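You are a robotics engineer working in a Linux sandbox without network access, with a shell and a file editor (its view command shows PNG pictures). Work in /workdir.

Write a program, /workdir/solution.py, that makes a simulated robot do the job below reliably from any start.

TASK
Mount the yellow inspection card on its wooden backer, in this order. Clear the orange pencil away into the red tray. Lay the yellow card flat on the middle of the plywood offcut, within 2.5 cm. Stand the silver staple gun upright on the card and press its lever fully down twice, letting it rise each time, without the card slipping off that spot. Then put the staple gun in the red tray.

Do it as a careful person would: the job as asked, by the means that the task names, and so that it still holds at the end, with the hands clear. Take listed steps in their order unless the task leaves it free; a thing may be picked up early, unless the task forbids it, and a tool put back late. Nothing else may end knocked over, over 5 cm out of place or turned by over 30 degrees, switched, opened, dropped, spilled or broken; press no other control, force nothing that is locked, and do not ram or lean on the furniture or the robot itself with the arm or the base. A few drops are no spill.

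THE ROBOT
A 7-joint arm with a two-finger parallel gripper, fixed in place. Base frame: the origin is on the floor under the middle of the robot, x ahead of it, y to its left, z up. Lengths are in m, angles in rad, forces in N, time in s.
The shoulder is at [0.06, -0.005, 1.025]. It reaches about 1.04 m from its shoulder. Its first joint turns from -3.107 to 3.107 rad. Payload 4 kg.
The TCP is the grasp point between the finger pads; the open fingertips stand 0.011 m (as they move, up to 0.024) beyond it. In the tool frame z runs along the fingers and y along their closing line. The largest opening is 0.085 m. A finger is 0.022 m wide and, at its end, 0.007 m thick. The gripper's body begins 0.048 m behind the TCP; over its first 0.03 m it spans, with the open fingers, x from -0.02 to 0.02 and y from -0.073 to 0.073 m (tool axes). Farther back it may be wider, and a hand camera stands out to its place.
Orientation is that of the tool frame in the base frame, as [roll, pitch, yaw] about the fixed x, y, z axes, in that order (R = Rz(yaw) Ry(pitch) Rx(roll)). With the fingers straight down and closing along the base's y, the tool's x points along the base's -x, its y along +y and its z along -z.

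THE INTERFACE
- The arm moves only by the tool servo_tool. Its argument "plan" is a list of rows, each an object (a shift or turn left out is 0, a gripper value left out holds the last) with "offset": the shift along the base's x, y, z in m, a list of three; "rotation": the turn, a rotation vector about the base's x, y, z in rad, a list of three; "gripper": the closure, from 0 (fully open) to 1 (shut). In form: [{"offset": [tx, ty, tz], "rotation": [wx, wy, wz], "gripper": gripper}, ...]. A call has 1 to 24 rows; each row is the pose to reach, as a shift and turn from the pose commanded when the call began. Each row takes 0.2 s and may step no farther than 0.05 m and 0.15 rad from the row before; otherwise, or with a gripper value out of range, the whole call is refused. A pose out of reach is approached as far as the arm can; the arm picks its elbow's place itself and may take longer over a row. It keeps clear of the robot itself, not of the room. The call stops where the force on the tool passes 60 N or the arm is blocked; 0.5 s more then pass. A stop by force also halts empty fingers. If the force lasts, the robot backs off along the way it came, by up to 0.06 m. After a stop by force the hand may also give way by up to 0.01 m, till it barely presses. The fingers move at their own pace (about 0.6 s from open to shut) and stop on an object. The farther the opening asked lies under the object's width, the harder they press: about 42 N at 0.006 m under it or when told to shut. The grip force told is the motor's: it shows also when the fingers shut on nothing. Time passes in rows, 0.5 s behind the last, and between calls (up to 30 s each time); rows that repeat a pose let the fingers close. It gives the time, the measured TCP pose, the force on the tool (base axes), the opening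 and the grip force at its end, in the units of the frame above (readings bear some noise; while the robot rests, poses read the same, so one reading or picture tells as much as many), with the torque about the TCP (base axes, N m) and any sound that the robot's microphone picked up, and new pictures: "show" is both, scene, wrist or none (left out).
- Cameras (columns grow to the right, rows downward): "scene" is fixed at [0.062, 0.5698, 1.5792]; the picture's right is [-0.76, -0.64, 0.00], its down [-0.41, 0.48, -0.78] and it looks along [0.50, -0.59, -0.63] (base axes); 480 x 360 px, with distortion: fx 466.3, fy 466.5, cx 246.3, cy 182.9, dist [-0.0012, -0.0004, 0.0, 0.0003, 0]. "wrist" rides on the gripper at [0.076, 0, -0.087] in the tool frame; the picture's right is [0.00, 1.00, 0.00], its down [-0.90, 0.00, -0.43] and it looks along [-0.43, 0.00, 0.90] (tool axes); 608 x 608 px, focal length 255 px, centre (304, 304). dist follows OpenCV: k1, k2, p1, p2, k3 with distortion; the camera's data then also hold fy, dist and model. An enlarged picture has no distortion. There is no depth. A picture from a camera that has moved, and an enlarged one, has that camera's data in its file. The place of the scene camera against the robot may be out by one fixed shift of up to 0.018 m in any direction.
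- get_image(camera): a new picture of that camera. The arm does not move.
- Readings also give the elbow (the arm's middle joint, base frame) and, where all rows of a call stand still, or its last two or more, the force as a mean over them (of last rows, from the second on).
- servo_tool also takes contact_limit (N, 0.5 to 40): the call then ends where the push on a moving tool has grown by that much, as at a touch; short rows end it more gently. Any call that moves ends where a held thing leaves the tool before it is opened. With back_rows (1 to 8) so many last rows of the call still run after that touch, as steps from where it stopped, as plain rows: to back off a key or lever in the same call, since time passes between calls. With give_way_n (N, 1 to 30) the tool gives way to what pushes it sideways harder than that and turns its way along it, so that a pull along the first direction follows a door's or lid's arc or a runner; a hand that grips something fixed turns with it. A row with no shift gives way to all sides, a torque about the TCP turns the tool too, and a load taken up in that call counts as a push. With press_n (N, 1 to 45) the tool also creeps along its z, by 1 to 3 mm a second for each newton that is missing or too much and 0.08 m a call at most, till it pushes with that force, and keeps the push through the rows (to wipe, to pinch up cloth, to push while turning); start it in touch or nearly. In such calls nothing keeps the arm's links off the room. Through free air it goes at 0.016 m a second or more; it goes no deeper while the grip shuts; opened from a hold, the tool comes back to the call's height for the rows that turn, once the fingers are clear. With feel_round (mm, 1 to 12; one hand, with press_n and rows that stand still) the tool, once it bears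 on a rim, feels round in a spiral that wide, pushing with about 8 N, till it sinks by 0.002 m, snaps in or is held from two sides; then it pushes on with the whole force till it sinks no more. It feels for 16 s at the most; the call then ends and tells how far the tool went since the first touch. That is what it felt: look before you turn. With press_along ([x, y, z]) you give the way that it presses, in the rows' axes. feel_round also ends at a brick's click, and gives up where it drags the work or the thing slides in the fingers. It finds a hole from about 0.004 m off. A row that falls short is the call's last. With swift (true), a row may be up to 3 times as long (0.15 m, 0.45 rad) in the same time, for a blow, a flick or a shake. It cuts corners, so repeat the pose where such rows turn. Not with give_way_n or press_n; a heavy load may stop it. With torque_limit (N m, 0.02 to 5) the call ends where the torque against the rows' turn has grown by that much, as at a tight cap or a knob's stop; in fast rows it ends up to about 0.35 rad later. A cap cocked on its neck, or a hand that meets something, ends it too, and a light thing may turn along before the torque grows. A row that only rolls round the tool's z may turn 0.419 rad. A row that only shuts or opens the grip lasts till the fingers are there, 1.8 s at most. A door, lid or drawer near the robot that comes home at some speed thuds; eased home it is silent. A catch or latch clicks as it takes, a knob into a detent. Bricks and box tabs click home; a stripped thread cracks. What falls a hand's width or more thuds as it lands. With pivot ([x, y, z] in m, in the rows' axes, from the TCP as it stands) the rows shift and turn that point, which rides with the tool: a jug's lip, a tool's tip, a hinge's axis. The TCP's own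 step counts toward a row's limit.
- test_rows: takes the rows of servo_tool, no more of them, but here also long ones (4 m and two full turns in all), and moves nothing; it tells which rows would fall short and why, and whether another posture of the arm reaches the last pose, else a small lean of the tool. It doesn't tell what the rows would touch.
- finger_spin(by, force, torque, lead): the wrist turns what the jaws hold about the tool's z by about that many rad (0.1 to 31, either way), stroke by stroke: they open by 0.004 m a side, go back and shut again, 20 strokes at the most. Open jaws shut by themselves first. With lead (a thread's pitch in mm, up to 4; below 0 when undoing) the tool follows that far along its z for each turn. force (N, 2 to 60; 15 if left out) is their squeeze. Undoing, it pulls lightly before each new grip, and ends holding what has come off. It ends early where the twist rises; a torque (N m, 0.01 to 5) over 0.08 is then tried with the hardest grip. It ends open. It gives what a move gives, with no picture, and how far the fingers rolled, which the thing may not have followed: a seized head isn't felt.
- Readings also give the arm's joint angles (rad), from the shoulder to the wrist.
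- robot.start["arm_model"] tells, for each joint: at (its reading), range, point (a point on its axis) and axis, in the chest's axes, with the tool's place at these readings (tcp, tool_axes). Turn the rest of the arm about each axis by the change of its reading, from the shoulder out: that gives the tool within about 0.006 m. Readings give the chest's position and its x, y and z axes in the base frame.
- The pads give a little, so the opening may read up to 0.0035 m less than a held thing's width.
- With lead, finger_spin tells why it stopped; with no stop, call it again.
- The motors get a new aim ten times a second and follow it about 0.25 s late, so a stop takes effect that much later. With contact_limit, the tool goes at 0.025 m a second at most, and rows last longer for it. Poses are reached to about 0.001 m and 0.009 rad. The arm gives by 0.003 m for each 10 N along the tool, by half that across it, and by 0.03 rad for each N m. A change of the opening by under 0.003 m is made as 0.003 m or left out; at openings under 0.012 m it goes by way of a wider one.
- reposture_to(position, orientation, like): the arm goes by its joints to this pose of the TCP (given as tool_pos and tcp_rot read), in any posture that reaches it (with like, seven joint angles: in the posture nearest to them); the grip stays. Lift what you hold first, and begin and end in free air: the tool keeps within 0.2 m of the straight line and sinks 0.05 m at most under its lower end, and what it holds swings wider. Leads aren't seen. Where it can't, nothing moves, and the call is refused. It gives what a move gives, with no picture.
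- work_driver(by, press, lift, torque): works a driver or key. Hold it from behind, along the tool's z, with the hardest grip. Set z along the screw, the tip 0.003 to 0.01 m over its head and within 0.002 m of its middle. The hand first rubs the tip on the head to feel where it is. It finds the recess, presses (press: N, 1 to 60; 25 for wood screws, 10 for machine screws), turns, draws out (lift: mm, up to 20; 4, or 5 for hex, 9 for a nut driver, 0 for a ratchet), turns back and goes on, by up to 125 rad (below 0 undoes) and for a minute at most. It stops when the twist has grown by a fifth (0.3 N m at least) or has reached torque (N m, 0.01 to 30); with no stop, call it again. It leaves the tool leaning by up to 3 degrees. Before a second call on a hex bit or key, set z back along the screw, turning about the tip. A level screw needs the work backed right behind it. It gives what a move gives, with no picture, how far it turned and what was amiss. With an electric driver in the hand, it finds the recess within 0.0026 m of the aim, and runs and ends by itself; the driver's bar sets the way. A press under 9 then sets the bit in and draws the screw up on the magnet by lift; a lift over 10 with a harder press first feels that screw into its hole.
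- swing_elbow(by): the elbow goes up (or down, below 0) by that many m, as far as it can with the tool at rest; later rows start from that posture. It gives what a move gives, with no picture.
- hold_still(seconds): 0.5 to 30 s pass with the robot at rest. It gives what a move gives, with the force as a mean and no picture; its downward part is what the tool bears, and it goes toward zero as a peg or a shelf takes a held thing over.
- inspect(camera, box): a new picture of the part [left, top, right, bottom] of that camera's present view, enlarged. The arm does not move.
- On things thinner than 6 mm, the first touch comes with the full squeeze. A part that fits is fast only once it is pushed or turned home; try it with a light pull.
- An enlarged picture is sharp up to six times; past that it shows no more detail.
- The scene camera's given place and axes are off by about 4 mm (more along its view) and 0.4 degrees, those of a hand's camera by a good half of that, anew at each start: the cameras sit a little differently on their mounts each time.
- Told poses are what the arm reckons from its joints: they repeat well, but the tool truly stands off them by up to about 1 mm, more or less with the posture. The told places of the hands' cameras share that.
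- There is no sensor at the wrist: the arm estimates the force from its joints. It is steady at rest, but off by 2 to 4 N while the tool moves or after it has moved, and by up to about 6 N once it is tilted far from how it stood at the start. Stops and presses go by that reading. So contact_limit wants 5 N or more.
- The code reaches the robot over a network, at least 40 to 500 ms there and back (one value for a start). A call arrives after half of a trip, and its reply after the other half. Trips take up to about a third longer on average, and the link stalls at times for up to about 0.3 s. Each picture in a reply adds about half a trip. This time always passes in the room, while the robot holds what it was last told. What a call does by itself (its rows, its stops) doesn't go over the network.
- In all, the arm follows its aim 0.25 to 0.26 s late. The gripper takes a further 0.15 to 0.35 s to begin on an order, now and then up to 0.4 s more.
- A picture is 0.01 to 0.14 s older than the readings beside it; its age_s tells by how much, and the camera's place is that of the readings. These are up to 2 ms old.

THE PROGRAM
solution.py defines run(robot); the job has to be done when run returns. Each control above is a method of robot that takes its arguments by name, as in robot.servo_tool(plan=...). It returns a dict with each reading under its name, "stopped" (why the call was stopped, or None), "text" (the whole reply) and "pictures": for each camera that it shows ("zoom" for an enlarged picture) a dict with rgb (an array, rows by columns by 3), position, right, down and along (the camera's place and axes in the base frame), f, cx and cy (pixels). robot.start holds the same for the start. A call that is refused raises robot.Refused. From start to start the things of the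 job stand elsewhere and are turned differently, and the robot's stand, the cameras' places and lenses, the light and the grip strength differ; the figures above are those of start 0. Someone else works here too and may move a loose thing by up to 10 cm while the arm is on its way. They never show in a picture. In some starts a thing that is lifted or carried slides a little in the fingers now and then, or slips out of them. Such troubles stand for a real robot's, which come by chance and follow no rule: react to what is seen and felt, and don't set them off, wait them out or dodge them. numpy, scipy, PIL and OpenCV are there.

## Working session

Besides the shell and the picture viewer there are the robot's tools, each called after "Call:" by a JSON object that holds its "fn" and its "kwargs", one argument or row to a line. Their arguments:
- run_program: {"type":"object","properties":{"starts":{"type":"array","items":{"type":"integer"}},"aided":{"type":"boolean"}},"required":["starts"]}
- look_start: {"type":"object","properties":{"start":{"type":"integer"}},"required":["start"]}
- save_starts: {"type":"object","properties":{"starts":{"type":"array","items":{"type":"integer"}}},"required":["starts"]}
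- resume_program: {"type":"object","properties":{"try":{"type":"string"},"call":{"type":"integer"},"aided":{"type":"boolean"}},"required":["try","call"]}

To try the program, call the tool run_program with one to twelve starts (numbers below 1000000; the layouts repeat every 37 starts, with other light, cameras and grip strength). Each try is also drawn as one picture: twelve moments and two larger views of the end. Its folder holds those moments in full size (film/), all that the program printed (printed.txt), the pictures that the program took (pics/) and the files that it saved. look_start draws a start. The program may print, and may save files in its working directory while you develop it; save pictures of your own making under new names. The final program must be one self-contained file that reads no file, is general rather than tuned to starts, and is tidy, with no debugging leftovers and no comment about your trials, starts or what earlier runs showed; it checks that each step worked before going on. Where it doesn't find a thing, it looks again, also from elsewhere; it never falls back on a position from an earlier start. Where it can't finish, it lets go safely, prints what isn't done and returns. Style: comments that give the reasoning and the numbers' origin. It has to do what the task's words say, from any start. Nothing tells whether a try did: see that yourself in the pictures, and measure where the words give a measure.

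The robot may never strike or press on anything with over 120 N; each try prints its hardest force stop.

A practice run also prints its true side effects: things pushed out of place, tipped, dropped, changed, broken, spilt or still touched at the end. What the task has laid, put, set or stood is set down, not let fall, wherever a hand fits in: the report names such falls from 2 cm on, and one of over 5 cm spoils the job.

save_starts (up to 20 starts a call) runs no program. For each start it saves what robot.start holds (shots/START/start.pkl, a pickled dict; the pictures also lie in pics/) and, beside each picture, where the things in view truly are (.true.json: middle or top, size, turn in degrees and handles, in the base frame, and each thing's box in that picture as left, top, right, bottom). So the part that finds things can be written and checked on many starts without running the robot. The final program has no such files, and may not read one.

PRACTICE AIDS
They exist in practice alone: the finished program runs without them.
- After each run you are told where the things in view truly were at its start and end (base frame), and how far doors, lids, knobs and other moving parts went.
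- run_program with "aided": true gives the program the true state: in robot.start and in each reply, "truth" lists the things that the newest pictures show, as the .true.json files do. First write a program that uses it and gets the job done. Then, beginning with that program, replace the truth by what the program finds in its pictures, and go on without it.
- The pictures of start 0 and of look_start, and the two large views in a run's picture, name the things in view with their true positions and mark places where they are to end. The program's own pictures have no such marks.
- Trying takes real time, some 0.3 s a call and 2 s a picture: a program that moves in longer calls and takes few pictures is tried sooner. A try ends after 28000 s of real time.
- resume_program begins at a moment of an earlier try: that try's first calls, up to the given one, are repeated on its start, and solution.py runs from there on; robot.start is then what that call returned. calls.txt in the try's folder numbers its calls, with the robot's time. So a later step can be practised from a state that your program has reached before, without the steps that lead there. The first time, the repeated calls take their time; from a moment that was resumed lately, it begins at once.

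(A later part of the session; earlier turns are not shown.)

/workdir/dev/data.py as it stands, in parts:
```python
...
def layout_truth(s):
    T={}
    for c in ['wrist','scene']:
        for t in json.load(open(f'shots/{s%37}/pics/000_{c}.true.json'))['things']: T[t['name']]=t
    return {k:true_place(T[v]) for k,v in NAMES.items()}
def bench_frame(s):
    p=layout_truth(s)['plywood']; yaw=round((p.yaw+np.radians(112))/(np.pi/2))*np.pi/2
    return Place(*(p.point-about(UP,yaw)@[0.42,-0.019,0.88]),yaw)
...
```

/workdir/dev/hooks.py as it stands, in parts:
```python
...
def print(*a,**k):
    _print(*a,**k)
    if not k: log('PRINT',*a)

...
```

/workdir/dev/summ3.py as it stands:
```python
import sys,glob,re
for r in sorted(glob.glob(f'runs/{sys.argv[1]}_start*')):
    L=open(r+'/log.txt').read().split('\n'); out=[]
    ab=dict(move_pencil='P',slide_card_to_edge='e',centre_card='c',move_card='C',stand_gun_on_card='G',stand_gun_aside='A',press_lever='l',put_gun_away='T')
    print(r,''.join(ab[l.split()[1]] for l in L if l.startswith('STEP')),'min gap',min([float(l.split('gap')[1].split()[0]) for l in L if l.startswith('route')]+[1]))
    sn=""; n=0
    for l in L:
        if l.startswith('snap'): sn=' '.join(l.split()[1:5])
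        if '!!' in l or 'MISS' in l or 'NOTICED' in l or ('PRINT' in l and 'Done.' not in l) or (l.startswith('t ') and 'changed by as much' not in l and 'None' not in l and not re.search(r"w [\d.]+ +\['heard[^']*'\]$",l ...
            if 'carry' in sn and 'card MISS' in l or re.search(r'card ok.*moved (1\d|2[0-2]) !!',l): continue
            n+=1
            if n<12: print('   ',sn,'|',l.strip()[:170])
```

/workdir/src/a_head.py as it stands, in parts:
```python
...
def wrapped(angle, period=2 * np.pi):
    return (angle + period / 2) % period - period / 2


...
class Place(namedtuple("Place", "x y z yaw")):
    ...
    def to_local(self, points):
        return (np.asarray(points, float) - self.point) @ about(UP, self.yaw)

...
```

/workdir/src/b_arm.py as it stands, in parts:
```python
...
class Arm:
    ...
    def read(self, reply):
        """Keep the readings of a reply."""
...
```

Call:
{"fn": "run_program", "kwargs": {
  "starts": [317,320,321,322,323,324,325,326,327,328,329,330]
}}

```text
start 317: the program ran to its end; ended at 454 s after 212 calls; force stops 0; side effects: none; picture: runs/026_start317/film.png
truly, at the start (base frame, m): carpenter pencil middle [0.469, 0.08, 0.902], turned 180.0 degrees; punch list tray top [0.75, -0.09, 0.884], turned -90.0 degrees; inspection placard middle [0.361, -0.384, 0.881], turned -90.0 degrees; plywood offcut middle [0.481, 0.08, 0.889], turned 158.0 degrees; staple gun middle [0.53, -0.09, 0.93], turned 180.0 degrees; staple gun lever middle [0.54, -0.09, 1.003], turned to -0.0 degrees (shut 0.0, open 17.0); impact driver direction switch middle [0.549, -0.244, 1.126], turned to 0.0 degrees (shut 0.0, open 50.0); cordless drill direction switch middle [0.467, -0.36, 1.126], turned to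 -0.0 degrees (shut 0.0, open 50.0); cordless drill middle [0.488, -0.352, 1.028], turned 20.0 degrees; impact driver middle [0.57, -0.248, 1.028], turned -10.0 degrees; cordless drill chuck middle [0.571, -0.322, 1.088], turned to 0.0 degrees (shut 0.0, open 360.0); impact driver chuck middle [0.634, -0.259, 1.088], turned to -0.0 degrees (shut 0.0, open 360.0); impact driver trigger middle [0.616, -0.256, 1.029], slid to -0.0 (shut 0.0, open 0.008); battery pack middle [0.499, -0.348, 0.909], turned 20.0 degrees; battery pack middle [0.583, -0.25, 0.909], turned -10.0 degrees; battery pack release button middle [0.642, -0.261, 0.921], turned to -0.0 degrees (shut 0.0, open 14.0)
truly, at the end (base frame, m): carpenter pencil middle [0.779, -0.105, 0.888], turned -90.0 degrees; punch list tray top [0.75, -0.09, 0.884], turned -90.0 degrees; inspection placard middle [0.487, 0.084, 0.899], turned -30.0 degrees; plywood offcut middle [0.483, 0.08, 0.889], turned 158.0 degrees; staple gun middle [0.732, -0.091, 0.934], turned 90.0 degrees; staple gun lever middle [0.732, -0.1, 1.007], turned to -0.0 degrees (shut 0.0, open 17.0); impact driver direction switch middle [0.549, -0.244, 1.126], turned to 0.0 degrees (shut 0.0, open 50.0); impact driver middle [0.57, -0.248, 1.028], turned -10.0 degrees; impact driver trigger middle [0.616, -0.256, 1.029], slid to -0.0 (shut 0.0, open 0.008); impact driver chuck middle [0.634, -0.259, 1.088], turned to -0.0 degrees (shut 0.0, open 360.0); battery pack middle [0.583, -0.25, 0.909], turned -10.0 degrees; cordless drill chuck middle [0.571, -0.322, 1.088], turned to 0.0 degrees (shut 0.0, open 360.0); punch list tray middle [0.75, -0.09, 0.91], turned -90.0 degrees; cordless drill middle [0.488, -0.352, 1.028], turned 20.0 degrees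; cordless drill direction switch middle [0.467, -0.36, 1.126], turned to -0.0 degrees (shut 0.0, open 50.0); battery pack release button middle [0.642, -0.261, 0.921], turned to -0.0 degrees (shut 0.0, open 14.0)
truly, parts that move: staple gun lever turns from 0 (shut) to 17 (open) degrees: -0 at the start, -0 to 17 on the way, -0 at the end; impact driver direction switch turns from 0 (shut) to 50 (open) degrees: 0 at the start, 0 to 0 on the way, 0 at the end; cordless drill direction switch turns from 0 (shut) to 50 (open) degrees: -0 at the start, -0 to -0 on the way, -0 at the end; cordless drill chuck turns from 0 (shut) to 360 (open) degrees: 0 at the start, 0 to 0 on the way, 0 at the end; impact driver chuck turns from 0 (shut) to 360 (open) degrees: -0 at the start, -0 to -0 on the way, -0 at the end; impact driver trigger slides from 0 (shut) to 8 (open) mm: -0 at the start, -0 to -0 on the way, -0 at the end; battery pack release button turns from 0 (shut) to 14 (open) degrees: -0 at the start, -0 to -0 on the way, -0 at the end; cordless drill trigger slides from 0 (shut) to 8 (open) mm: -0 at the start, -0 to -0 on the way, -0 at the end
Done.

start 320: the program ran to its end; ended at 377 s after 194 calls; force stops 0; side effects: none; picture: runs/026_start320/film.png
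truly, at the start (base frame, m): carpenter pencil middle [0.47, -0.031, 0.902], turned -90.0 degrees; punch list tray top [0.574, 0.237, 0.884], turned 0.0 degrees; inspection placard middle [0.781, -0.145, 0.881], turned 0.0 degrees; plywood offcut middle [0.47, -0.019, 0.889], turned -112.0 degrees; staple gun middle [0.613, -0.002, 0.93], turned -81.0 degrees; staple gun lever middle [0.611, 0.008, 1.003], turned to -0.0 degrees (shut 0.0, open 17.0)
truly, at the end (base frame, m): carpenter pencil middle [0.585, 0.264, 0.888], turned 0.0 degrees; punch list tray top [0.574, 0.237, 0.884], turned 0.0 degrees; inspection placard middle [0.479, -0.017, 0.899], turned 54.0 degrees; plywood offcut middle [0.472, -0.019, 0.889], turned -113.0 degrees; staple gun middle [0.572, 0.206, 0.934], turned 0.0 degrees; staple gun lever middle [0.562, 0.206, 1.007], turned to -0.0 degrees (shut 0.0, open 17.0); punch list tray middle [0.574, 0.237, 0.91], turned 0.0 degrees; impact driver direction switch middle [0.794, 0.049, 1.126], turned to 0.0 degrees (shut 0.0, open 50.0); impact driver middle [0.798, 0.07, 1.028], turned 80.0 degrees; impact driver chuck middle [0.809, 0.134, 1.088], turned to -0.0 degrees (shut 0.0, open 360.0); impact driver trigger middle [0.806, 0.116, 1.029], slid to -0.0 (shut 0.0, open 0.008); battery pack middle [0.8, 0.083, 0.909], turned 80.0 degrees; battery pack release button middle [0.81, 0.142, 0.921], turned to -0.0 degrees (shut 0.0, open 14.0); cordless drill chuck middle [0.872, 0.071, 1.088], turned to 0.0 degrees (shut 0.0, open 360.0)
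truly, parts that move: staple gun lever turns from 0 (shut) to 17 (open) degrees: -0 at the start, -0 to 17 on the way, -0 at the end; impact driver direction switch turns from 0 (shut) to 50 (open) degrees: 0 at the start, 0 to 0 on the way, 0 at the end; impact driver chuck turns from 0 (shut) to 360 (open) degrees: -0 at the start, -0 to -0 on the way, -0 at the end; impact driver trigger slides from 0 (shut) to 8 (open) mm: -0 at the start, -0 to -0 on the way, -0 at the end; cordless drill chuck turns from 0 (shut) to 360 (open) degrees: 0 at the start, 0 to 0 on the way, 0 at the end; cordless drill direction switch turns from 0 (shut) to 50 (open) degrees: -0 at the start, -0 to -0 on the way, -0 at the end; battery pack release button turns from 0 (shut) to 14 (open) degrees: -0 at the start, -0 to -0 on the way, -0 at the end; cordless drill trigger slides from 0 (shut) to 8 (open) mm: -0 at the start, -0 to -0 on the way, -0 at the end
Done.

start 321: the program ran to its end; ended at 405 s after 225 calls; force stops 0; side effects: none; picture: runs/026_start321/film.png
truly, at the start (base frame, m): carpenter pencil middle [0.42, -0.031, 0.902], turned -90.0 degrees; punch list tray top [0.592, 0.28, 0.884], turned -15.0 degrees; inspection placard middle [0.707, -0.083, 0.881], turned 0.0 degrees; plywood offcut middle [0.42, -0.019, 0.889], turned -112.0 degrees; staple gun middle [0.59, 0.03, 0.93], turned -90.0 degrees; staple gun lever middle [0.59, 0.04, 1.003], turned to -0.0 degrees (shut 0.0, open 17.0)
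truly, at the end (base frame, m): carpenter pencil middle [0.596, 0.31, 0.888], turned 165.0 degrees; punch list tray top [0.592, 0.28, 0.884], turned -15.0 degrees; inspection placard middle [0.423, -0.018, 0.899], turned 53.0 degrees; plywood offcut middle [0.421, -0.019, 0.889], turned -112.0 degrees; staple gun middle [0.587, 0.26, 0.934], turned -16.0 degrees; staple gun lever middle [0.577, 0.262, 1.007], turned to -0.0 degrees (shut 0.0, open 17.0); impact driver direction switch middle [0.744, 0.049, 1.126], turned to 0.0 degrees (shut 0.0, open 50.0); impact driver middle [0.748, 0.07, 1.028], turned 80.0 degrees; punch list tray middle [0.592, 0.28, 0.91], turned -15.0 degrees; impact driver trigger middle [0.756, 0.116, 1.029], slid to -0.0 (shut 0.0, open 0.008); impact driver chuck middle [0.759, 0.134, 1.088], turned to -0.0 degrees (shut 0.0, open 360.0); battery pack middle [0.75, 0.083, 0.909], turned 80.0 degrees
truly, parts that move: staple gun lever turns from 0 (shut) to 17 (open) degrees: -0 at the start, -0 to 17 on the way, -0 at the end; impact driver direction switch turns from 0 (shut) to 50 (open) degrees: 0 at the start, 0 to 0 on the way, 0 at the end; impact driver chuck turns from 0 (shut) to 360 (open) degrees: -0 at the start, -0 to -0 on the way, -0 at the end; impact driver trigger slides from 0 (shut) to 8 (open) mm: -0 at the start, -0 to -0 on the way, -0 at the end; cordless drill chuck turns from 0 (shut) to 360 (open) degrees: 0 at the start, 0 to 0 on the way, 0 at the end; cordless drill direction switch turns from 0 (shut) to 50 (open) degrees: -0 at the start, -0 to -0 on the way, -0 at the end; cordless drill trigger slides from 0 (shut) to 8 (open) mm: -0 at the start, -0 to -0 on the way, -0 at the end; battery pack release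 button turns from 0 (shut) to 14 (open) degrees: -0 at the start, -0 to -0 on the way, -0 at the end
Setback: the card was moved. Looking again.
Done.

start 322: the program ran to its end; ended at 426 s after 206 calls; force stops 0; side effects: none; picture: runs/026_start322/film.png
truly, at the start (base frame, m): carpenter pencil middle [0.42, 0.019, 0.902], turned -90.0 degrees; punch list tray top [0.513, 0.306, 0.884], turned -175.0 degrees; inspection placard middle [0.775, -0.107, 0.881], turned 0.0 degrees; plywood offcut middle [0.42, 0.031, 0.889], turned -112.0 degrees; staple gun middle [0.59, 0.08, 0.93], turned -90.0 degrees; staple gun lever middle [0.59, 0.09, 1.003], turned to -0.0 degrees (shut 0.0, open 17.0); impact driver direction switch middle [0.744, 0.099, 1.126], turned to 0.0 degrees (shut 0.0, open 50.0); punch list tray middle [0.513, 0.306, 0.91], turned -175.0 degrees; impact driver middle [0.748, 0.12, 1.028], turned 80.0 degrees; impact driver chuck middle [0.759, 0.184, 1.088], turned to -0.0 degrees (shut 0.0, open 360.0); impact driver trigger middle [0.756, 0.166, 1.029], slid to -0.0 (shut 0.0, open 0.008)
truly, at the end (base frame, m): carpenter pencil middle [0.497, 0.337, 0.888], turned -175.0 degrees; punch list tray top [0.513, 0.306, 0.884], turned -175.0 degrees; inspection placard middle [0.423, 0.031, 0.899], turned 52.0 degrees; plywood offcut middle [0.422, 0.031, 0.889], turned -113.0 degrees; staple gun middle [0.515, 0.287, 0.934], turned 5.0 degrees; staple gun lever middle [0.505, 0.287, 1.007], turned to -0.0 degrees (shut 0.0, open 17.0); punch list tray middle [0.513, 0.306, 0.91], turned -175.0 degrees; impact driver direction switch middle [0.744, 0.099, 1.126], turned to 0.0 degrees (shut 0.0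, open 50.0); impact driver middle [0.748, 0.12, 1.028], turned 80.0 degrees; impact driver trigger middle [0.756, 0.166, 1.029], slid to -0.0 (shut 0.0, open 0.008); impact driver chuck middle [0.759, 0.184, 1.088], turned to -0.0 degrees (shut 0.0, open 360.0); battery pack middle [0.75, 0.133, 0.909], turned 80.0 degrees; battery pack release button middle [0.76, 0.192, 0.921], turned to -0.0 degrees (shut 0.0, open 14.0); cordless drill chuck middle [0.822, 0.121, 1.088], turned to 0.0 degrees (shut 0.0, open 360.0)
truly, parts that move: staple gun lever turns from 0 (shut) to 17 (open) degrees: -0 at the start, -0 to 17 on the way, -0 at the end; impact driver direction switch turns from 0 (shut) to 50 (open) degrees: 0 at the start, 0 to 0 on the way, 0 at the end; impact driver chuck turns from 0 (shut) to 360 (open) degrees: -0 at the start, -0 to -0 on the way, -0 at the end; impact driver trigger slides from 0 (shut) to 8 (open) mm: -0 at the start, -0 to -0 on the way, -0 at the end; cordless drill chuck turns from 0 (shut) to 360 (open) degrees: 0 at the start, 0 to 0 on the way, 0 at the end; cordless drill direction switch turns from 0 (shut) to 50 (open) degrees: -0 at the start, -0 to -0 on the way, -0 at the end; battery pack release button turns from 0 (shut) to 14 (open) degrees: -0 at the start, -0 to -0 on the way, -0 at the end; cordless drill trigger slides from 0 (shut) to 8 (open) mm: -0 at the start, -0 to -0 on the way, -0 at the end
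Done.

start 323: the program ran to its end; ended at 380 s after 195 calls; force stops 0; side effects: none; picture: runs/026_start323/film.png
truly, at the start (base frame, m): carpenter pencil middle [0.47, -0.081, 0.902], turned -90.0 degrees; punch list tray top [0.576, 0.193, 0.884], turned 180.0 degrees; inspection placard middle [0.639, -0.196, 0.881], turned 0.0 degrees; plywood offcut middle [0.47, -0.069, 0.889], turned -112.0 degrees; staple gun middle [0.64, -0.02, 0.93], turned -90.0 degrees; staple gun lever middle [0.64, -0.01, 1.003], turned to -0.0 degrees (shut 0.0, open 17.0); impact driver direction switch middle [0.794, -0.001, 1.126], turned to 0.0 degrees (shut 0.0, open 50.0); punch list tray middle [0.576, 0.193, 0.91], turned 180.0 degrees
truly, at the end (base frame, m): carpenter pencil middle [0.564, 0.222, 0.888], turned -180.0 degrees; punch list tray top [0.576, 0.193, 0.884], turned 180.0 degrees; inspection placard middle [0.478, -0.065, 0.899], turned 47.0 degrees; plywood offcut middle [0.472, -0.069, 0.889], turned -113.0 degrees; staple gun middle [0.573, 0.172, 0.934], turned 0.0 degrees; staple gun lever middle [0.563, 0.172, 1.007], turned to -0.0 degrees (shut 0.0, open 17.0); punch list tray middle [0.576, 0.193, 0.91], turned 180.0 degrees; impact driver direction switch middle [0.794, -0.001, 1.126], turned to 0.0 degrees (shut 0.0, open 50.0); impact driver middle [0.798, 0.02, 1.028], turned 80.0 degrees; impact driver trigger middle [0.806, 0.066, 1.029], slid to -0.0 (shut 0.0, open 0.008); impact driver chuck middle [0.809, 0.084, 1.088], turned to -0.0 degrees (shut 0.0, open 360.0); battery pack middle [0.8, 0.033, 0.909], turned 80.0 degrees; battery pack release button middle [0.81, 0.092, 0.921], turned to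 -0.0 degrees (shut 0.0, open 14.0); cordless drill chuck middle [0.872, 0.021, 1.088], turned to 0.0 degrees (shut 0.0, open 360.0)
truly, parts that move: staple gun lever turns from 0 (shut) to 17 (open) degrees: -0 at the start, -0 to 17 on the way, -0 at the end; impact driver direction switch turns from 0 (shut) to 50 (open) degrees: 0 at the start, 0 to 0 on the way, 0 at the end; impact driver chuck turns from 0 (shut) to 360 (open) degrees: -0 at the start, -0 to -0 on the way, -0 at the end; impact driver trigger slides from 0 (shut) to 8 (open) mm: -0 at the start, -0 to -0 on the way, -0 at the end; cordless drill chuck turns from 0 (shut) to 360 (open) degrees: 0 at the start, 0 to 0 on the way, 0 at the end; battery pack release button turns from 0 (shut) to 14 (open) degrees: -0 at the start, -0 to -0 on the way, -0 at the end; cordless drill direction switch turns from 0 (shut) to 50 (open) degrees: -0 at the start, -0 to -0 on the way, -0 at the end; battery pack release button turns from 0 (shut) to 14 (open) degrees: -0 at the start, -0 to -0 on the way, -0 at the end
Done.

start 324: the program ran to its end; ended at 414 s after 210 calls; force stops 0; side effects: none; picture: runs/026_start324/film.png
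truly, at the start (base frame, m): carpenter pencil middle [0.42, -0.031, 0.902], turned -90.0 degrees; punch list tray top [0.513, 0.258, 0.884], turned -165.0 degrees; inspection placard middle [0.818, -0.138, 0.881], turned 0.0 degrees; plywood offcut middle [0.42, -0.019, 0.889], turned -112.0 degrees; staple gun middle [0.579, -0.124, 0.93], turned -94.0 degrees; staple gun lever middle [0.58, -0.114, 1.003], turned to -0.0 degrees (shut 0.0, open 17.0); impact driver direction switch middle [0.744, 0.049, 1.126], turned to 0.0 degrees (shut 0.0, open 50.0)
truly, at the end (base frame, m): carpenter pencil middle [0.517, 0.29, 0.888], turned 16.0 degrees; punch list tray top [0.513, 0.258, 0.884], turned -165.0 degrees; inspection placard middle [0.421, -0.018, 0.899], turned 38.0 degrees; plywood offcut middle [0.421, -0.019, 0.889], turned -112.0 degrees; staple gun middle [0.516, 0.24, 0.934], turned 15.0 degrees; staple gun lever middle [0.506, 0.238, 1.007], turned to -0.0 degrees (shut 0.0, open 17.0); punch list tray middle [0.513, 0.258, 0.91], turned -165.0 degrees; impact driver direction switch middle [0.744, 0.049, 1.126], turned to 0.0 degrees (shut 0.0, open 50.0); impact driver middle [0.748, 0.07, 1.028], turned 80.0 degrees; impact driver trigger middle [0.756, 0.116, 1.029], slid to -0.0 (shut 0.0, open 0.008); impact driver chuck middle [0.759, 0.134, 1.088], turned to -0.0 degrees (shut 0.0, open 360.0)
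truly, parts that move: staple gun lever turns from 0 (shut) to 17 (open) degrees: -0 at the start, -0 to 17 on the way, -0 at the end; impact driver direction switch turns from 0 (shut) to 50 (open) degrees: 0 at the start, 0 to 0 on the way, 0 at the end; impact driver chuck turns from 0 (shut) to 360 (open) degrees: -0 at the start, -0 to -0 on the way, -0 at the end; impact driver trigger slides from 0 (shut) to 8 (open) mm: -0 at the start, -0 to -0 on the way, -0 at the end; cordless drill chuck turns from 0 (shut) to 360 (open) degrees: 0 at the start, 0 to 0 on the way, 0 at the end; cordless drill direction switch turns from 0 (shut) to 50 (open) degrees: -0 at the start, -0 to -0 on the way, -0 at the end; battery pack release button turns from 0 (shut) to 14 (open) degrees: -0 at the start, -0 to -0 on the way, -0 at the end; cordless drill trigger slides from 0 (shut) to 8 (open) mm: -0 at the start, -0 to -0 on the way, -0 at the end
Done.

start 325: the program ran to its end; ended at 487 s after 245 calls; force stops 0; side effects: none; picture: runs/026_start325/film.png
truly, at the start (base frame, m): carpenter pencil middle [0.42, -0.031, 0.902], turned -90.0 degrees; punch list tray top [0.712, 0.278, 0.884], turned -3.0 degrees; inspection placard middle [0.82, -0.162, 0.881], turned 0.0 degrees; plywood offcut middle [0.42, -0.019, 0.889], turned -112.0 degrees; staple gun middle [0.603, -0.073, 0.93], turned -95.0 degrees; staple gun lever middle [0.604, -0.063, 1.003], turned to -0.0 degrees (shut 0.0, open 17.0); impact driver direction switch middle [0.744, 0.049, 1.126], turned to 0.0 degrees (shut 0.0, open 50.0); impact driver middle [0.748, 0.07, 1.028], turned 80.0 degrees
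truly, at the end (base frame, m): carpenter pencil middle [0.726, 0.248, 0.888], turned -3.0 degrees; inspection placard middle [0.431, -0.018, 0.899], turned 45.0 degrees; plywood offcut middle [0.422, -0.019, 0.889], turned -112.0 degrees; staple gun middle [0.714, 0.288, 0.934], turned 177.0 degrees; staple gun lever middle [0.724, 0.287, 1.007], turned to -0.0 degrees (shut 0.0, open 17.0); impact driver direction switch middle [0.744, 0.049, 1.126], turned to 0.0 degrees (shut 0.0, open 50.0); impact driver middle [0.748, 0.07, 1.028], turned 80.0 degrees; impact driver trigger middle [0.756, 0.116, 1.029], slid to -0.0 (shut 0.0, open 0.008); impact driver chuck middle [0.759, 0.134, 1.088], turned to -0.0 degrees (shut 0.0, open 360.0); battery pack middle [0.75, 0.083, 0.909], turned 80.0 degrees; battery pack release button middle [0.76, 0.142, 0.921], turned to -0.0 degrees (shut 0.0, open 14.0)
truly, parts that move: staple gun lever turns from 0 (shut) to 17 (open) degrees: -0 at the start, -0 to 17 on the way, -0 at the end; impact driver direction switch turns from 0 (shut) to 50 (open) degrees: 0 at the start, 0 to 0 on the way, 0 at the end; impact driver chuck turns from 0 (shut) to 360 (open) degrees: -0 at the start, -0 to -0 on the way, -0 at the end; impact driver trigger slides from 0 (shut) to 8 (open) mm: -0 at the start, -0 to -0 on the way, -0 at the end; cordless drill chuck turns from 0 (shut) to 360 (open) degrees: 0 at the start, 0 to 0 on the way, 0 at the end; cordless drill direction switch turns from 0 (shut) to 50 (open) degrees: -0 at the start, -0 to -0 on the way, -0 at the end; battery pack release button turns from 0 (shut) to 14 (open) degrees: -0 at the start, -0 to -0 on the way, -0 at the end; battery pack release button turns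 from 0 (shut) to 14 (open) degrees: -0 at the start, -0 to -0 on the way, -0 at the end
Setback: the jaws shut to 0 mm, which is not the card. Looking again.
Done.

start 326: the program ran to its end; ended at 427 s after 200 calls; force stops 0; side effects: none; picture: runs/026_start326/film.png
truly, at the start (base frame, m): carpenter pencil middle [0.42, -0.031, 0.902], turned -90.0 degrees; punch list tray top [0.674, 0.279, 0.884], turned 7.0 degrees; inspection placard middle [0.733, -0.142, 0.881], turned 0.0 degrees; plywood offcut middle [0.42, -0.019, 0.889], turned -112.0 degrees; staple gun middle [0.394, 0.17, 0.93], turned 179.0 degrees; staple gun lever middle [0.404, 0.17, 1.003], turned to -0.0 degrees (shut 0.0, open 17.0); pipe wrench middle [0.495, 0.619, 1.095], turned -32.0 degrees
truly, at the end (base frame, m): carpenter pencil middle [0.693, 0.249, 0.888], turned 7.0 degrees; inspection placard middle [0.432, -0.017, 0.899], turned 47.0 degrees; plywood offcut middle [0.422, -0.019, 0.889], turned -112.0 degrees; staple gun middle [0.679, 0.285, 0.934], turned -174.0 degrees; staple gun lever middle [0.689, 0.286, 1.007], turned to -0.0 degrees (shut 0.0, open 17.0); impact driver direction switch middle [0.744, 0.049, 1.126], turned to 0.0 degrees (shut 0.0, open 50.0); impact driver middle [0.748, 0.07, 1.028], turned 80.0 degrees; impact driver chuck middle [0.759, 0.134, 1.088], turned to -0.0 degrees (shut 0.0, open 360.0); battery pack middle [0.75, 0.083, 0.909], turned 80.0 degrees
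truly, parts that move: staple gun lever turns from 0 (shut) to 17 (open) degrees: -0 at the start, -0 to 17 on the way, -0 at the end; impact driver direction switch turns from 0 (shut) to 50 (open) degrees: 0 at the start, 0 to 0 on the way, 0 at the end; impact driver chuck turns from 0 (shut) to 360 (open) degrees: -0 at the start, -0 to -0 on the way, -0 at the end; impact driver trigger slides from 0 (shut) to 8 (open) mm: -0 at the start, -0 to -0 on the way, -0 at the end; cordless drill chuck turns from 0 (shut) to 360 (open) degrees: 0 at the start, 0 to 0 on the way, 0 at the end; cordless drill direction switch turns from 0 (shut) to 50 (open) degrees: -0 at the start, -0 to -0 on the way, -0 at the end; cordless drill trigger slides from 0 (shut) to 8 (open) mm: -0 at the start, -0 to -0 on the way, -0 at the end; battery pack release button turns from 0 (shut) to 14 (open) degrees: -0 at the start, -0 to -0 on the way, -0 at the end
Done.

start 327: the program ran to its end; ended at 394 s after 197 calls; force stops 0; side effects: none; picture: runs/026_start327/film.png
truly, at the start (base frame, m): carpenter pencil middle [0.42, -0.081, 0.902], turned -90.0 degrees; punch list tray top [0.657, 0.218, 0.884], turned 6.0 degrees; inspection placard middle [0.66, -0.19, 0.881], turned 0.0 degrees; plywood offcut middle [0.42, -0.069, 0.889], turned -112.0 degrees; staple gun middle [0.632, -0.008, 0.93], turned 111.0 degrees; staple gun lever middle [0.636, -0.017, 1.003], turned to -0.0 degrees (shut 0.0, open 17.0); impact driver direction switch middle [0.744, -0.001, 1.126], turned to 0.0 degrees (shut 0.0, open 50.0); impact driver chuck middle [0.759, 0.084, 1.088], turned to -0.0 degrees (shut 0.0, open 360.0); impact driver middle [0.748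, 0.02, 1.028], turned 80.0 degrees; impact driver trigger middle [0.756, 0.066, 1.029], slid to -0.0 (shut 0.0, open 0.008)
truly, at the end (base frame, m): inspection placard middle [0.426, -0.064, 0.899], turned 47.0 degrees; plywood offcut middle [0.422, -0.069, 0.889], turned -112.0 degrees; staple gun middle [0.66, 0.202, 0.934], turned -174.0 degrees; staple gun lever middle [0.67, 0.203, 1.007], turned to -0.0 degrees (shut 0.0, open 17.0); impact driver direction switch middle [0.744, -0.001, 1.126], turned to 0.0 degrees (shut 0.0, open 50.0); impact driver middle [0.748, 0.02, 1.028], turned 80.0 degrees; impact driver trigger middle [0.756, 0.066, 1.029], slid to -0.0 (shut 0.0, open 0.008); impact driver chuck middle [0.759, 0.084, 1.088], turned to -0.0 degrees (shut 0.0, open 360.0); battery pack middle [0.75, 0.033, 0.909], turned 80.0 degrees
truly, parts that move: staple gun lever turns from 0 (shut) to 17 (open) degrees: -0 at the start, -0 to 17 on the way, -0 at the end; impact driver direction switch turns from 0 (shut) to 50 (open) degrees: 0 at the start, 0 to 0 on the way, 0 at the end; impact driver chuck turns from 0 (shut) to 360 (open) degrees: -0 at the start, -0 to -0 on the way, -0 at the end; impact driver trigger slides from 0 (shut) to 8 (open) mm: -0 at the start, -0 to -0 on the way, -0 at the end; cordless drill chuck turns from 0 (shut) to 360 (open) degrees: 0 at the start, 0 to 0 on the way, 0 at the end; cordless drill direction switch turns from 0 (shut) to 50 (open) degrees: -0 at the start, -0 to -0 on the way, -0 at the end; cordless drill trigger slides from 0 (shut) to 8 (open) mm: -0 at the start, -0 to -0 on the way, -0 at the end; battery pack release button turns from 0 (shut) to 14 (open) degrees: -0 at the start, -0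 to -0 on the way, -0 at the end
Done.

start 328: the program ran to its end; ended at 499 s after 262 calls; force stops 0; side effects: none; picture: runs/026_start328/film.png
truly, at the start (base frame, m): carpenter pencil middle [0.42, -0.031, 0.902], turned -90.0 degrees; punch list tray top [0.59, 0.25, 0.884], turned 0.0 degrees; inspection placard middle [0.713, -0.145, 0.881], turned 0.0 degrees; plywood offcut middle [0.42, -0.019, 0.889], turned -112.0 degrees; staple gun middle [0.571, -0.016, 0.93], turned 72.0 degrees; staple gun lever middle [0.568, -0.026, 1.003], turned to -0.0 degrees (shut 0.0, open 17.0); punch list tray middle [0.59, 0.25, 0.91], turned 0.0 degrees; pipe wrench middle [0.495, 0.619, 1.095], turned -32.0 degrees; impact driver chuck middle [0.759, 0.134, 1.088], turned to -0.0 degrees (shut 0.0, open 360.0)
truly, at the end (base frame, m): inspection placard middle [0.423, -0.017, 0.899], turned 39.0 degrees; plywood offcut middle [0.422, -0.019, 0.889], turned -112.0 degrees; staple gun middle [0.59, 0.221, 0.934], turned -180.0 degrees; staple gun lever middle [0.6, 0.221, 1.007], turned to -0.0 degrees (shut 0.0, open 17.0); impact driver direction switch middle [0.744, 0.049, 1.126], turned to 0.0 degrees (shut 0.0, open 50.0); impact driver middle [0.748, 0.07, 1.028], turned 80.0 degrees; impact driver chuck middle [0.759, 0.134, 1.088], turned to -0.0 degrees (shut 0.0, open 360.0); punch list tray middle [0.59, 0.25, 0.91], turned 0.0 degrees; battery pack middle [0.75, 0.083, 0.909], turned 80.0 degrees
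truly, parts that move: staple gun lever turns from 0 (shut) to 17 (open) degrees: -0 at the start, -0 to 17 on the way, -0 at the end; impact driver chuck turns from 0 (shut) to 360 (open) degrees: -0 at the start, -0 to -0 on the way, -0 at the end; impact driver direction switch turns from 0 (shut) to 50 (open) degrees: 0 at the start, 0 to 0 on the way, 0 at the end; impact driver trigger slides from 0 (shut) to 8 (open) mm: -0 at the start, -0 to -0 on the way, -0 at the end; cordless drill chuck turns from 0 (shut) to 360 (open) degrees: 0 at the start, 0 to 0 on the way, 0 at the end; cordless drill direction switch turns from 0 (shut) to 50 (open) degrees: -0 at the start, -0 to -0 on the way, -0 at the end; cordless drill trigger slides from 0 (shut) to 8 (open) mm: -0 at the start, -0 to -0 on the way, -0 at the end; battery pack release button turns from 0 (shut) to 14 (open) degrees: -0 at the start, -0 to -0 on the way, -0 at the end
Setback: the jaws shut to 0 mm, which is not the card. Looking again.
Done.

start 329: the program ran to its end; ended at 376 s after 203 calls; force stops 0; side effects: none; picture: runs/026_start329/film.png
truly, at the start (base frame, m): carpenter pencil middle [0.42, 0.019, 0.902], turned -90.0 degrees; punch list tray top [0.59, 0.3, 0.884], turned 0.0 degrees; inspection placard middle [0.667, -0.106, 0.881], turned 0.0 degrees; plywood offcut middle [0.42, 0.031, 0.889], turned -112.0 degrees; staple gun middle [0.629, 0.087, 0.93], turned 73.0 degrees; staple gun lever middle [0.626, 0.077, 1.003], turned to -0.0 degrees (shut 0.0, open 17.0)
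truly, at the end (base frame, m): carpenter pencil middle [0.603, 0.328, 0.888], turned 0.0 degrees; punch list tray top [0.59, 0.3, 0.884], turned 0.0 degrees; inspection placard middle [0.422, 0.032, 0.899], turned 46.0 degrees; plywood offcut middle [0.422, 0.032, 0.889], turned -112.0 degrees; staple gun middle [0.591, 0.268, 0.934], turned 180.0 degrees; staple gun lever middle [0.601, 0.268, 1.007], turned to -0.0 degrees (shut 0.0, open 17.0); impact driver direction switch middle [0.744, 0.099, 1.126], turned to 0.0 degrees (shut 0.0, open 50.0); punch list tray middle [0.59, 0.3, 0.91], turned 0.0 degrees; impact driver middle [0.748, 0.12, 1.028], turned 80.0 degrees; impact driver chuck middle [0.759, 0.184, 1.088], turned to -0.0 degrees (shut 0.0, open 360.0); battery pack middle [0.75, 0.133, 0.909], turned 80.0 degrees
truly, parts that move: staple gun lever turns from 0 (shut) to 17 (open) degrees: -0 at the start, -0 to 17 on the way, -0 at the end; impact driver direction switch turns from 0 (shut) to 50 (open) degrees: 0 at the start, 0 to 0 on the way, 0 at the end; impact driver chuck turns from 0 (shut) to 360 (open) degrees: -0 at the start, -0 to -0 on the way, -0 at the end; impact driver trigger slides from 0 (shut) to 8 (open) mm: -0 at the start, -0 to -0 on the way, -0 at the end; cordless drill direction switch turns from 0 (shut) to 50 (open) degrees: -0 at the start, -0 to -0 on the way, -0 at the end; cordless drill chuck turns from 0 (shut) to 360 (open) degrees: 0 at the start, 0 to 0 on the way, 0 at the end; cordless drill trigger slides from 0 (shut) to 8 (open) mm: -0 at the start, -0 to -0 on the way, -0 at the end; battery pack release button turns from 0 (shut) to 14 (open) degrees: -0 at the start, -0 to -0 on the way, -0 at the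 end
Done.

start 330: the program ran to its end; ended at 385 s after 212 calls; force stops 0; side effects: none; picture: runs/026_start330/film.png
truly, at the start (base frame, m): carpenter pencil middle [0.42, -0.031, 0.902], turned -90.0 degrees; punch list tray top [0.59, 0.25, 0.884], turned 0.0 degrees; inspection placard middle [0.773, -0.143, 0.881], turned 0.0 degrees; plywood offcut middle [0.42, -0.019, 0.889], turned -112.0 degrees; staple gun middle [0.641, -0.06, 0.93], turned 1.0 degrees; staple gun lever middle [0.631, -0.06, 1.003], turned to -0.0 degrees (shut 0.0, open 17.0); impact driver direction switch middle [0.744, 0.049, 1.126], turned to 0.0 degrees (shut 0.0, open 50.0); punch list tray middle [0.59, 0.25, 0.91], turned 0.0 degrees; impact driver chuck middle [0.759, 0.134, 1.088], turned to -0.0 degrees (shut 0.0, open 360.0); impact driver middle [0.748, 0.07, 1.028], turned 80.0 degrees; impact driver trigger middle [0.756, 0.116, 1.029], slid to -0.0 (shut 0.0, open 0.008); cordless drill chuck middle [0.822, 0.071, 1.088], turned to 0.0 degrees (shut 0.0, open 360.0); battery pack release button middle [0.76, 0.142, 0.921], turned to -0.0 degrees (shut 0.0, open 14.0); battery pack middle [0.75, 0.083, 0.909], turned 80.0 degrees
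truly, at the end (base frame, m): carpenter pencil middle [0.602, 0.278, 0.888], turned 0.0 degrees; inspection placard middle [0.423, -0.017, 0.899], turned 61.0 degrees; plywood offcut middle [0.422, -0.019, 0.889], turned -112.0 degrees; staple gun middle [0.59, 0.227, 0.934], turned 180.0 degrees; staple gun lever middle [0.6, 0.227, 1.007], turned to -0.0 degrees (shut 0.0, open 17.0); impact driver direction switch middle [0.744, 0.049, 1.126], turned to 0.0 degrees (shut 0.0, open 50.0); impact driver middle [0.748, 0.07, 1.028], turned 80.0 degrees; impact driver chuck middle [0.759, 0.134, 1.088], turned to -0.0 degrees (shut 0.0, open 360.0); punch list tray middle [0.59, 0.25, 0.91], turned 0.0 degrees; battery pack middle [0.75, 0.083, 0.909], turned 80.0 degrees
truly, parts that move: staple gun lever turns from 0 (shut) to 17 (open) degrees: -0 at the start, -0 to 17 on the way, -0 at the end; impact driver direction switch turns from 0 (shut) to 50 (open) degrees: 0 at the start, 0 to 0 on the way, 0 at the end; impact driver chuck turns from 0 (shut) to 360 (open) degrees: -0 at the start, -0 to -0 on the way, -0 at the end; impact driver trigger slides from 0 (shut) to 8 (open) mm: -0 at the start, -0 to -0 on the way, -0 at the end; cordless drill chuck turns from 0 (shut) to 360 (open) degrees: 0 at the start, 0 to 0 on the way, 0 at the end; battery pack release button turns from 0 (shut) to 14 (open) degrees: -0 at the start, -0 to -0 on the way, -0 at the end; cordless drill direction switch turns from 0 (shut) to 50 (open) degrees: -0 at the start, -0 to -0 on the way, -0 at the end; cordless drill trigger slides from 0 (shut) to 8 (open) mm: -0 at the start, -0 to -0 on the way, -0 at the end
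Done.
```

```bash
cd /workdir && python3 dev/summ3.py 026 | cut -c1-200; for s in 327 328; do grep "pencil ok" runs/026_start$s/log.txt | tail -2; done; grep -n -B12 -A6 "PRINT Setback" runs/026_start328/log.txt | cut -c1-170
```

```text
runs/026_start317 PeCGllT min gap 0.0109
    18 t 255.0 locate | card ok [0.487  0.0801 0.8985] 150 share 0.93 n 105 doubt 0.9 moved 26 !! edge 184
    32 t 443.1 locate | pencil MISS [0.7497 0.0562 0.8805] 171 share 0.12 n 15 doubt 12.6
runs/026_start320 PeCGllT min gap 0.0188
runs/026_start321 PeeCcGllT min gap 0.0065
    14 t 120.8 _w/slide_card_to_edge/drag_card | card ok [ 0.6812 -0.1335  0.8806] 1 share 0.94 n 77 doubt 0.3 moved 57 !! edge 64
    14 t 120.8 _w/slide_card_to_edge/drag_card | PRINT Setback: the card was moved. Looking again.
runs/026_start322 PeCcGllT min gap 0.018
runs/026_start323 PeCGllT min gap 0.0186
runs/026_start324 PeCcGllT min gap -1.0
runs/026_start325 PeCeCGllT min gap 0.0162
    10 t 75.1 _w/move_pencil/carry | tray MISS [0.715  0.2793 0.8808] 177 share 0.85 n 31 doubt 30.0
    17 t 156.9 locate | PRINT Setback: the jaws shut to 0 mm, which is not the card. Looking again.
    18 t 199.4 locate | card ok [ 0.7379 -0.0921  0.8807] -1 share 0.95 n 103 doubt 0.9 moved 98 !! edge 109
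runs/026_start326 PeCGllT min gap 0.0137
    30 t 386.7 put_gun_away/move_gun/carry | tray MISS [0.6685 0.2823 0.8807] 8 share 0.83 n 40 doubt 30.0
    32 t 415.8 locate | pencil MISS [0.6844 0.2466 0.8847] 187 share 0.58 n 75 doubt 2.7
runs/026_start327 PeCGllT min gap 0.0102
    30 t 359.9 put_gun_away/move_gun/carry | tray MISS [0.6571 0.2178 0.8816] 6 share 0.89 n 44 doubt 30.0
runs/026_start328 PeCeCcGllT min gap 0.0164
    17 t 145.0 locate | PRINT Setback: the jaws shut to 0 mm, which is not the card. Looking again.
    18 t 189.1 locate | card ok [ 0.7107 -0.0973  0.8809] -0 share 0.95 n 107 doubt 1.0 moved 84 !! edge 102
runs/026_start329 PeCcGllT min gap 0.0131
runs/026_start330 PeCcGllT min gap -1.0
   pencil ok [0.6513 0.2497 0.8856] 186 share 0.94 n 120 doubt 1.4 moved 0
   pencil ok [0.6505 0.2495 0.8856] 186 share 0.71 n 91 doubt 1.8 moved 1
   pencil ok [0.5868 0.2749 0.8848] 0 share 0.93 n 120 doubt 1.7 moved 1
   pencil ok [0.587  0.2749 0.8848] 0 share 0.93 n 119 doubt 1.8 moved 0
56-route [ 0.6463 -0.1624  1.0867] cost 0.1943 gap 0.0901 n 8 cpu 0.0
57-snap 15 t 131.9 locate ('card',) w 0.0851
58-   card ok [ 0.7094 -0.1815  0.8809] -0 share 0.94 n 106 doubt 0.8 moved 2 edge 19
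59-route [ 0.3563 -0.0498  1.0867] cost 0.4118 gap 0.0498 n 16 cpu 0.0
60-snap 16 t 138.9 locate ('plywood',) w 0.0851
61-   plywood ok [ 0.4165 -0.0204  0.8809] 68 share 0.94 n 115 doubt 0.9 moved 1
62-route [ 0.6449 -0.1635  1.0867] cost 0.4099 gap 0.0501 n 16 cpu 0.0
63-snap 17 t 145.0 locate ('card',) w 0.0851
64-   card ok [ 0.7091 -0.181   0.8809] -0 share 0.94 n 106 doubt 0.9 moved 1 edge 19
65-STEP move_card t 145.0
66-route [ 0.688  -0.2932  0.9344] cost 0.3912 gap 0.0485 n 36 cpu 0.0
67-elbow off 0.0757 -> 0.0518 tcp moved 0.0002 dt 1.1 [-0.96  0.8  -0.24  1.73 -1.69  0.94 -0.69]
68:PRINT Setback: the jaws shut to 0 mm, which is not the card. Looking again.
69-route [ 0.6623 -0.1332  1.0867] cost 1.2244 gap 0.0326 n 51 cpu 0.2
70-snap 18 t 189.1 locate ('card',) w 0.0851
71-   card ok [ 0.7107 -0.0973  0.8809] -0 share 0.95 n 107 doubt 1.0 moved 84 !! edge 102
72-route [ 0.6445 -0.0874  1.0867] cost 0.1487 gap 0.0591 n 8 cpu 0.0
73-snap 19 t 192.6 locate ('card',) w 0.0851
74-   card ok [ 0.7105 -0.0986  0.8809] -0 share 0.95 n 107 doubt 0.8 moved 1 edge 101
```

View /workdir/runs/026_start328/film.png

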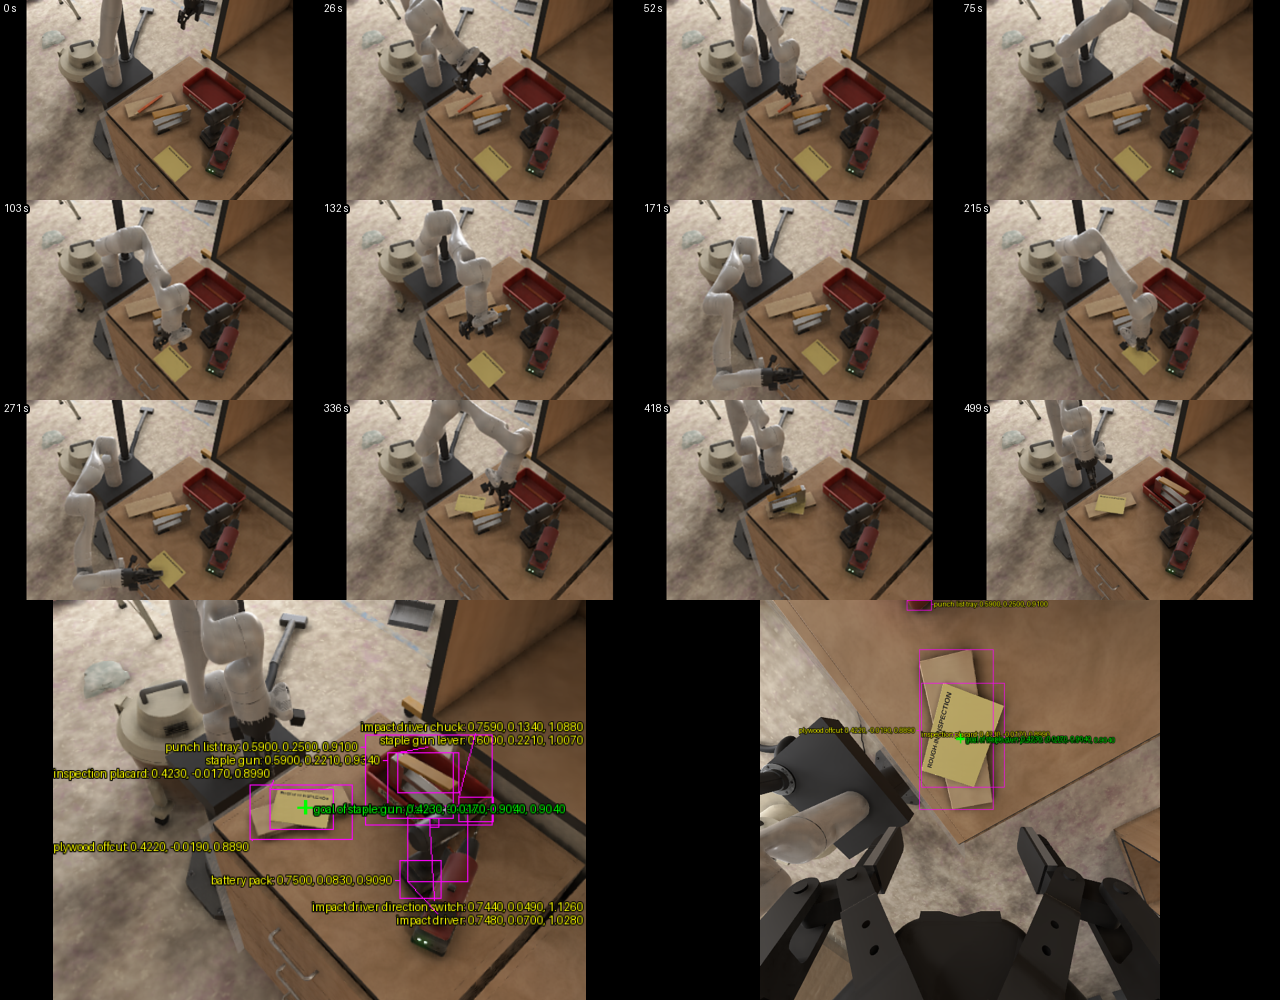

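```bash
cd /workdir && cat > /tmp/lay.py <<'E'
exec(open('dev/data.py').read())
for s in range(37):
    T=layout_truth(s); o=bench_frame(s)
    def f(k): 
        p=o.to_local(T[k].point); return f"{p[0]:.3f} {p[1]:6.3f} {np.degrees(wrapped(T[k].yaw-o.yaw)):5.0f}"
    print(f"{s:2d} o {o.x:5.2f} {o.y:5.2f} {np.degrees(wrapped(o.yaw)):4.0f} | card {f('card')} | gun {f('gun')} | tray {f('tray')}")
E
python3 /tmp/lay.py
```

```text
 0 o  0.05  0.00    0 | card 0.631 -0.124     0 | gun 0.591  0.060  -118 | tray 0.606  0.279    -3
 1 o  0.50  0.50  -90 | card 0.908 -0.164     0 | gun 0.604 -0.137    57 | tray 0.571  0.297  -174
 2 o  0.00  0.05    0 | card 0.605 -0.133     0 | gun 0.590  0.030   -90 | tray 0.497  0.251    -3
 3 o  0.00  0.00    0 | card 0.659 -0.142     0 | gun 0.628  0.005    66 | tray 0.504  0.240     7
 4 o  0.00 -0.05    0 | card 0.674 -0.132     0 | gun 0.627 -0.038   179 | tray 0.559  0.290     8
 5 o  0.00  0.00    0 | card 0.651 -0.150     0 | gun 0.640  0.065    83 | tray 0.479  0.289     7
 6 o  0.00 -0.05    0 | card 0.705 -0.135     0 | gun 0.590  0.030   -90 | tray 0.653  0.267    -6
 7 o  0.00  0.05    0 | card 0.787 -0.162     0 | gun 0.581 -0.114  -102 | tray 0.455  0.265  -149
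 8 o  0.00  0.00    0 | card 0.643 -0.164     0 | gun 0.633  0.037    92 | tray 0.466  0.281    -7
 9 o  0.00  0.05    0 | card 0.891 -0.162     0 | gun 0.599  0.067   -44 | tray 0.590  0.250     0
10 o  0.05  0.00    0 | card 0.672 -0.156     0 | gun 0.580  0.056    67 | tray 0.544  0.274    -2
11 o  0.00  0.00    0 | card 0.729 -0.147     0 | gun 0.612 -0.079   -81 | tray 0.517  0.296   175
12 o  0.00  0.05    0 | card 0.785 -0.154     0 | gun 0.576 -0.057   108 | tray 0.634  0.276     1
13 o  0.00  0.00    0 | card 0.649 -0.136     0 | gun 0.590  0.030   -90 | tray 0.590  0.250     0
14 o  0.00  0.05    0 | card 0.619 -0.152     0 | gun 0.585  0.010    74 | tray 0.721  0.293  -174
15 o  0.00  0.00    0 | card 0.658 -0.152     0 | gun 0.603 -0.002    63 | tray 0.612  0.284   175
16 o  0.00  0.00    0 | card 0.678 -0.147     0 | gun 0.625  0.055   119 | tray 0.590  0.250     0
17 o  0.05  0.05    0 | card 0.704 -0.148     0 | gun 0.570  0.076   -88 | tray 0.431  0.286     1
18 o  0.00  0.00    0 | card 0.749 -0.149     0 | gun 0.600 -0.055    67 | tray 0.487  0.282  -175
19 o  0.05 -0.05    0 | card 0.720 -0.137     0 | gun 0.607  0.014   -87 | tray 0.590  0.250     0
20 o  0.05  0.00    0 | card 0.767 -0.155     0 | gun 0.576 -0.017   -86 | tray 0.485  0.268   168
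21 o  0.50  0.50  -90 | card 0.884 -0.139     0 | gun 0.590  0.030   -90 | tray 0.590  0.250     0
22 o  0.00  0.00    0 | card 0.736 -0.136     0 | gun 0.592  0.011    88 | tray 0.581  0.273  -174
23 o  0.05 -0.05    0 | card 0.760 -0.146     0 | gun 0.571  0.012   103 | tray 0.659  0.291   179
24 o  0.05  0.00    0 | card 0.731 -0.145     0 | gun 0.563 -0.002   -81 | tray 0.524  0.237     0
25 o  0.00  0.00    0 | card 0.707 -0.083     0 | gun 0.590  0.030   -90 | tray 0.592  0.280   -15
26 o  0.00  0.05    0 | card 0.775 -0.157     0 | gun 0.590  0.030   -90 | tray 0.513  0.256  -175
27 o  0.05 -0.05    0 | card 0.589 -0.146     0 | gun 0.590  0.030   -90 | tray 0.526  0.243  -180
28 o  0.00  0.00    0 | card 0.818 -0.138     0 | gun 0.579 -0.124   -94 | tray 0.513  0.258  -165
29 o  0.00  0.00    0 | card 0.820 -0.162     0 | gun 0.603 -0.073   -95 | tray 0.712  0.278    -3
30 o  0.00  0.00    0 | card 0.733 -0.142     0 | gun 0.394  0.170   179 | tray 0.674  0.279     7
31 o  0.00 -0.05    0 | card 0.660 -0.140     0 | gun 0.632  0.042   111 | tray 0.657  0.268     6
32 o  0.00  0.00    0 | card 0.713 -0.145     0 | gun 0.571 -0.016    72 | tray 0.590  0.250     0
33 o  0.00  0.05    0 | card 0.667 -0.156     0 | gun 0.629  0.037    73 | tray 0.590  0.250     0
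34 o  0.00  0.00    0 | card 0.773 -0.143     0 | gun 0.641 -0.060     1 | tray 0.590  0.250     0
35 o  0.00 -0.05    0 | card 0.684 -0.146     0 | gun 0.590  0.023   -71 | tray 0.570  0.276   -12
36 o  0.00 -0.05    0 | card 0.635 -0.144     0 | gun 0.617  0.011  -120 | tray 0.791  0.267   175
```

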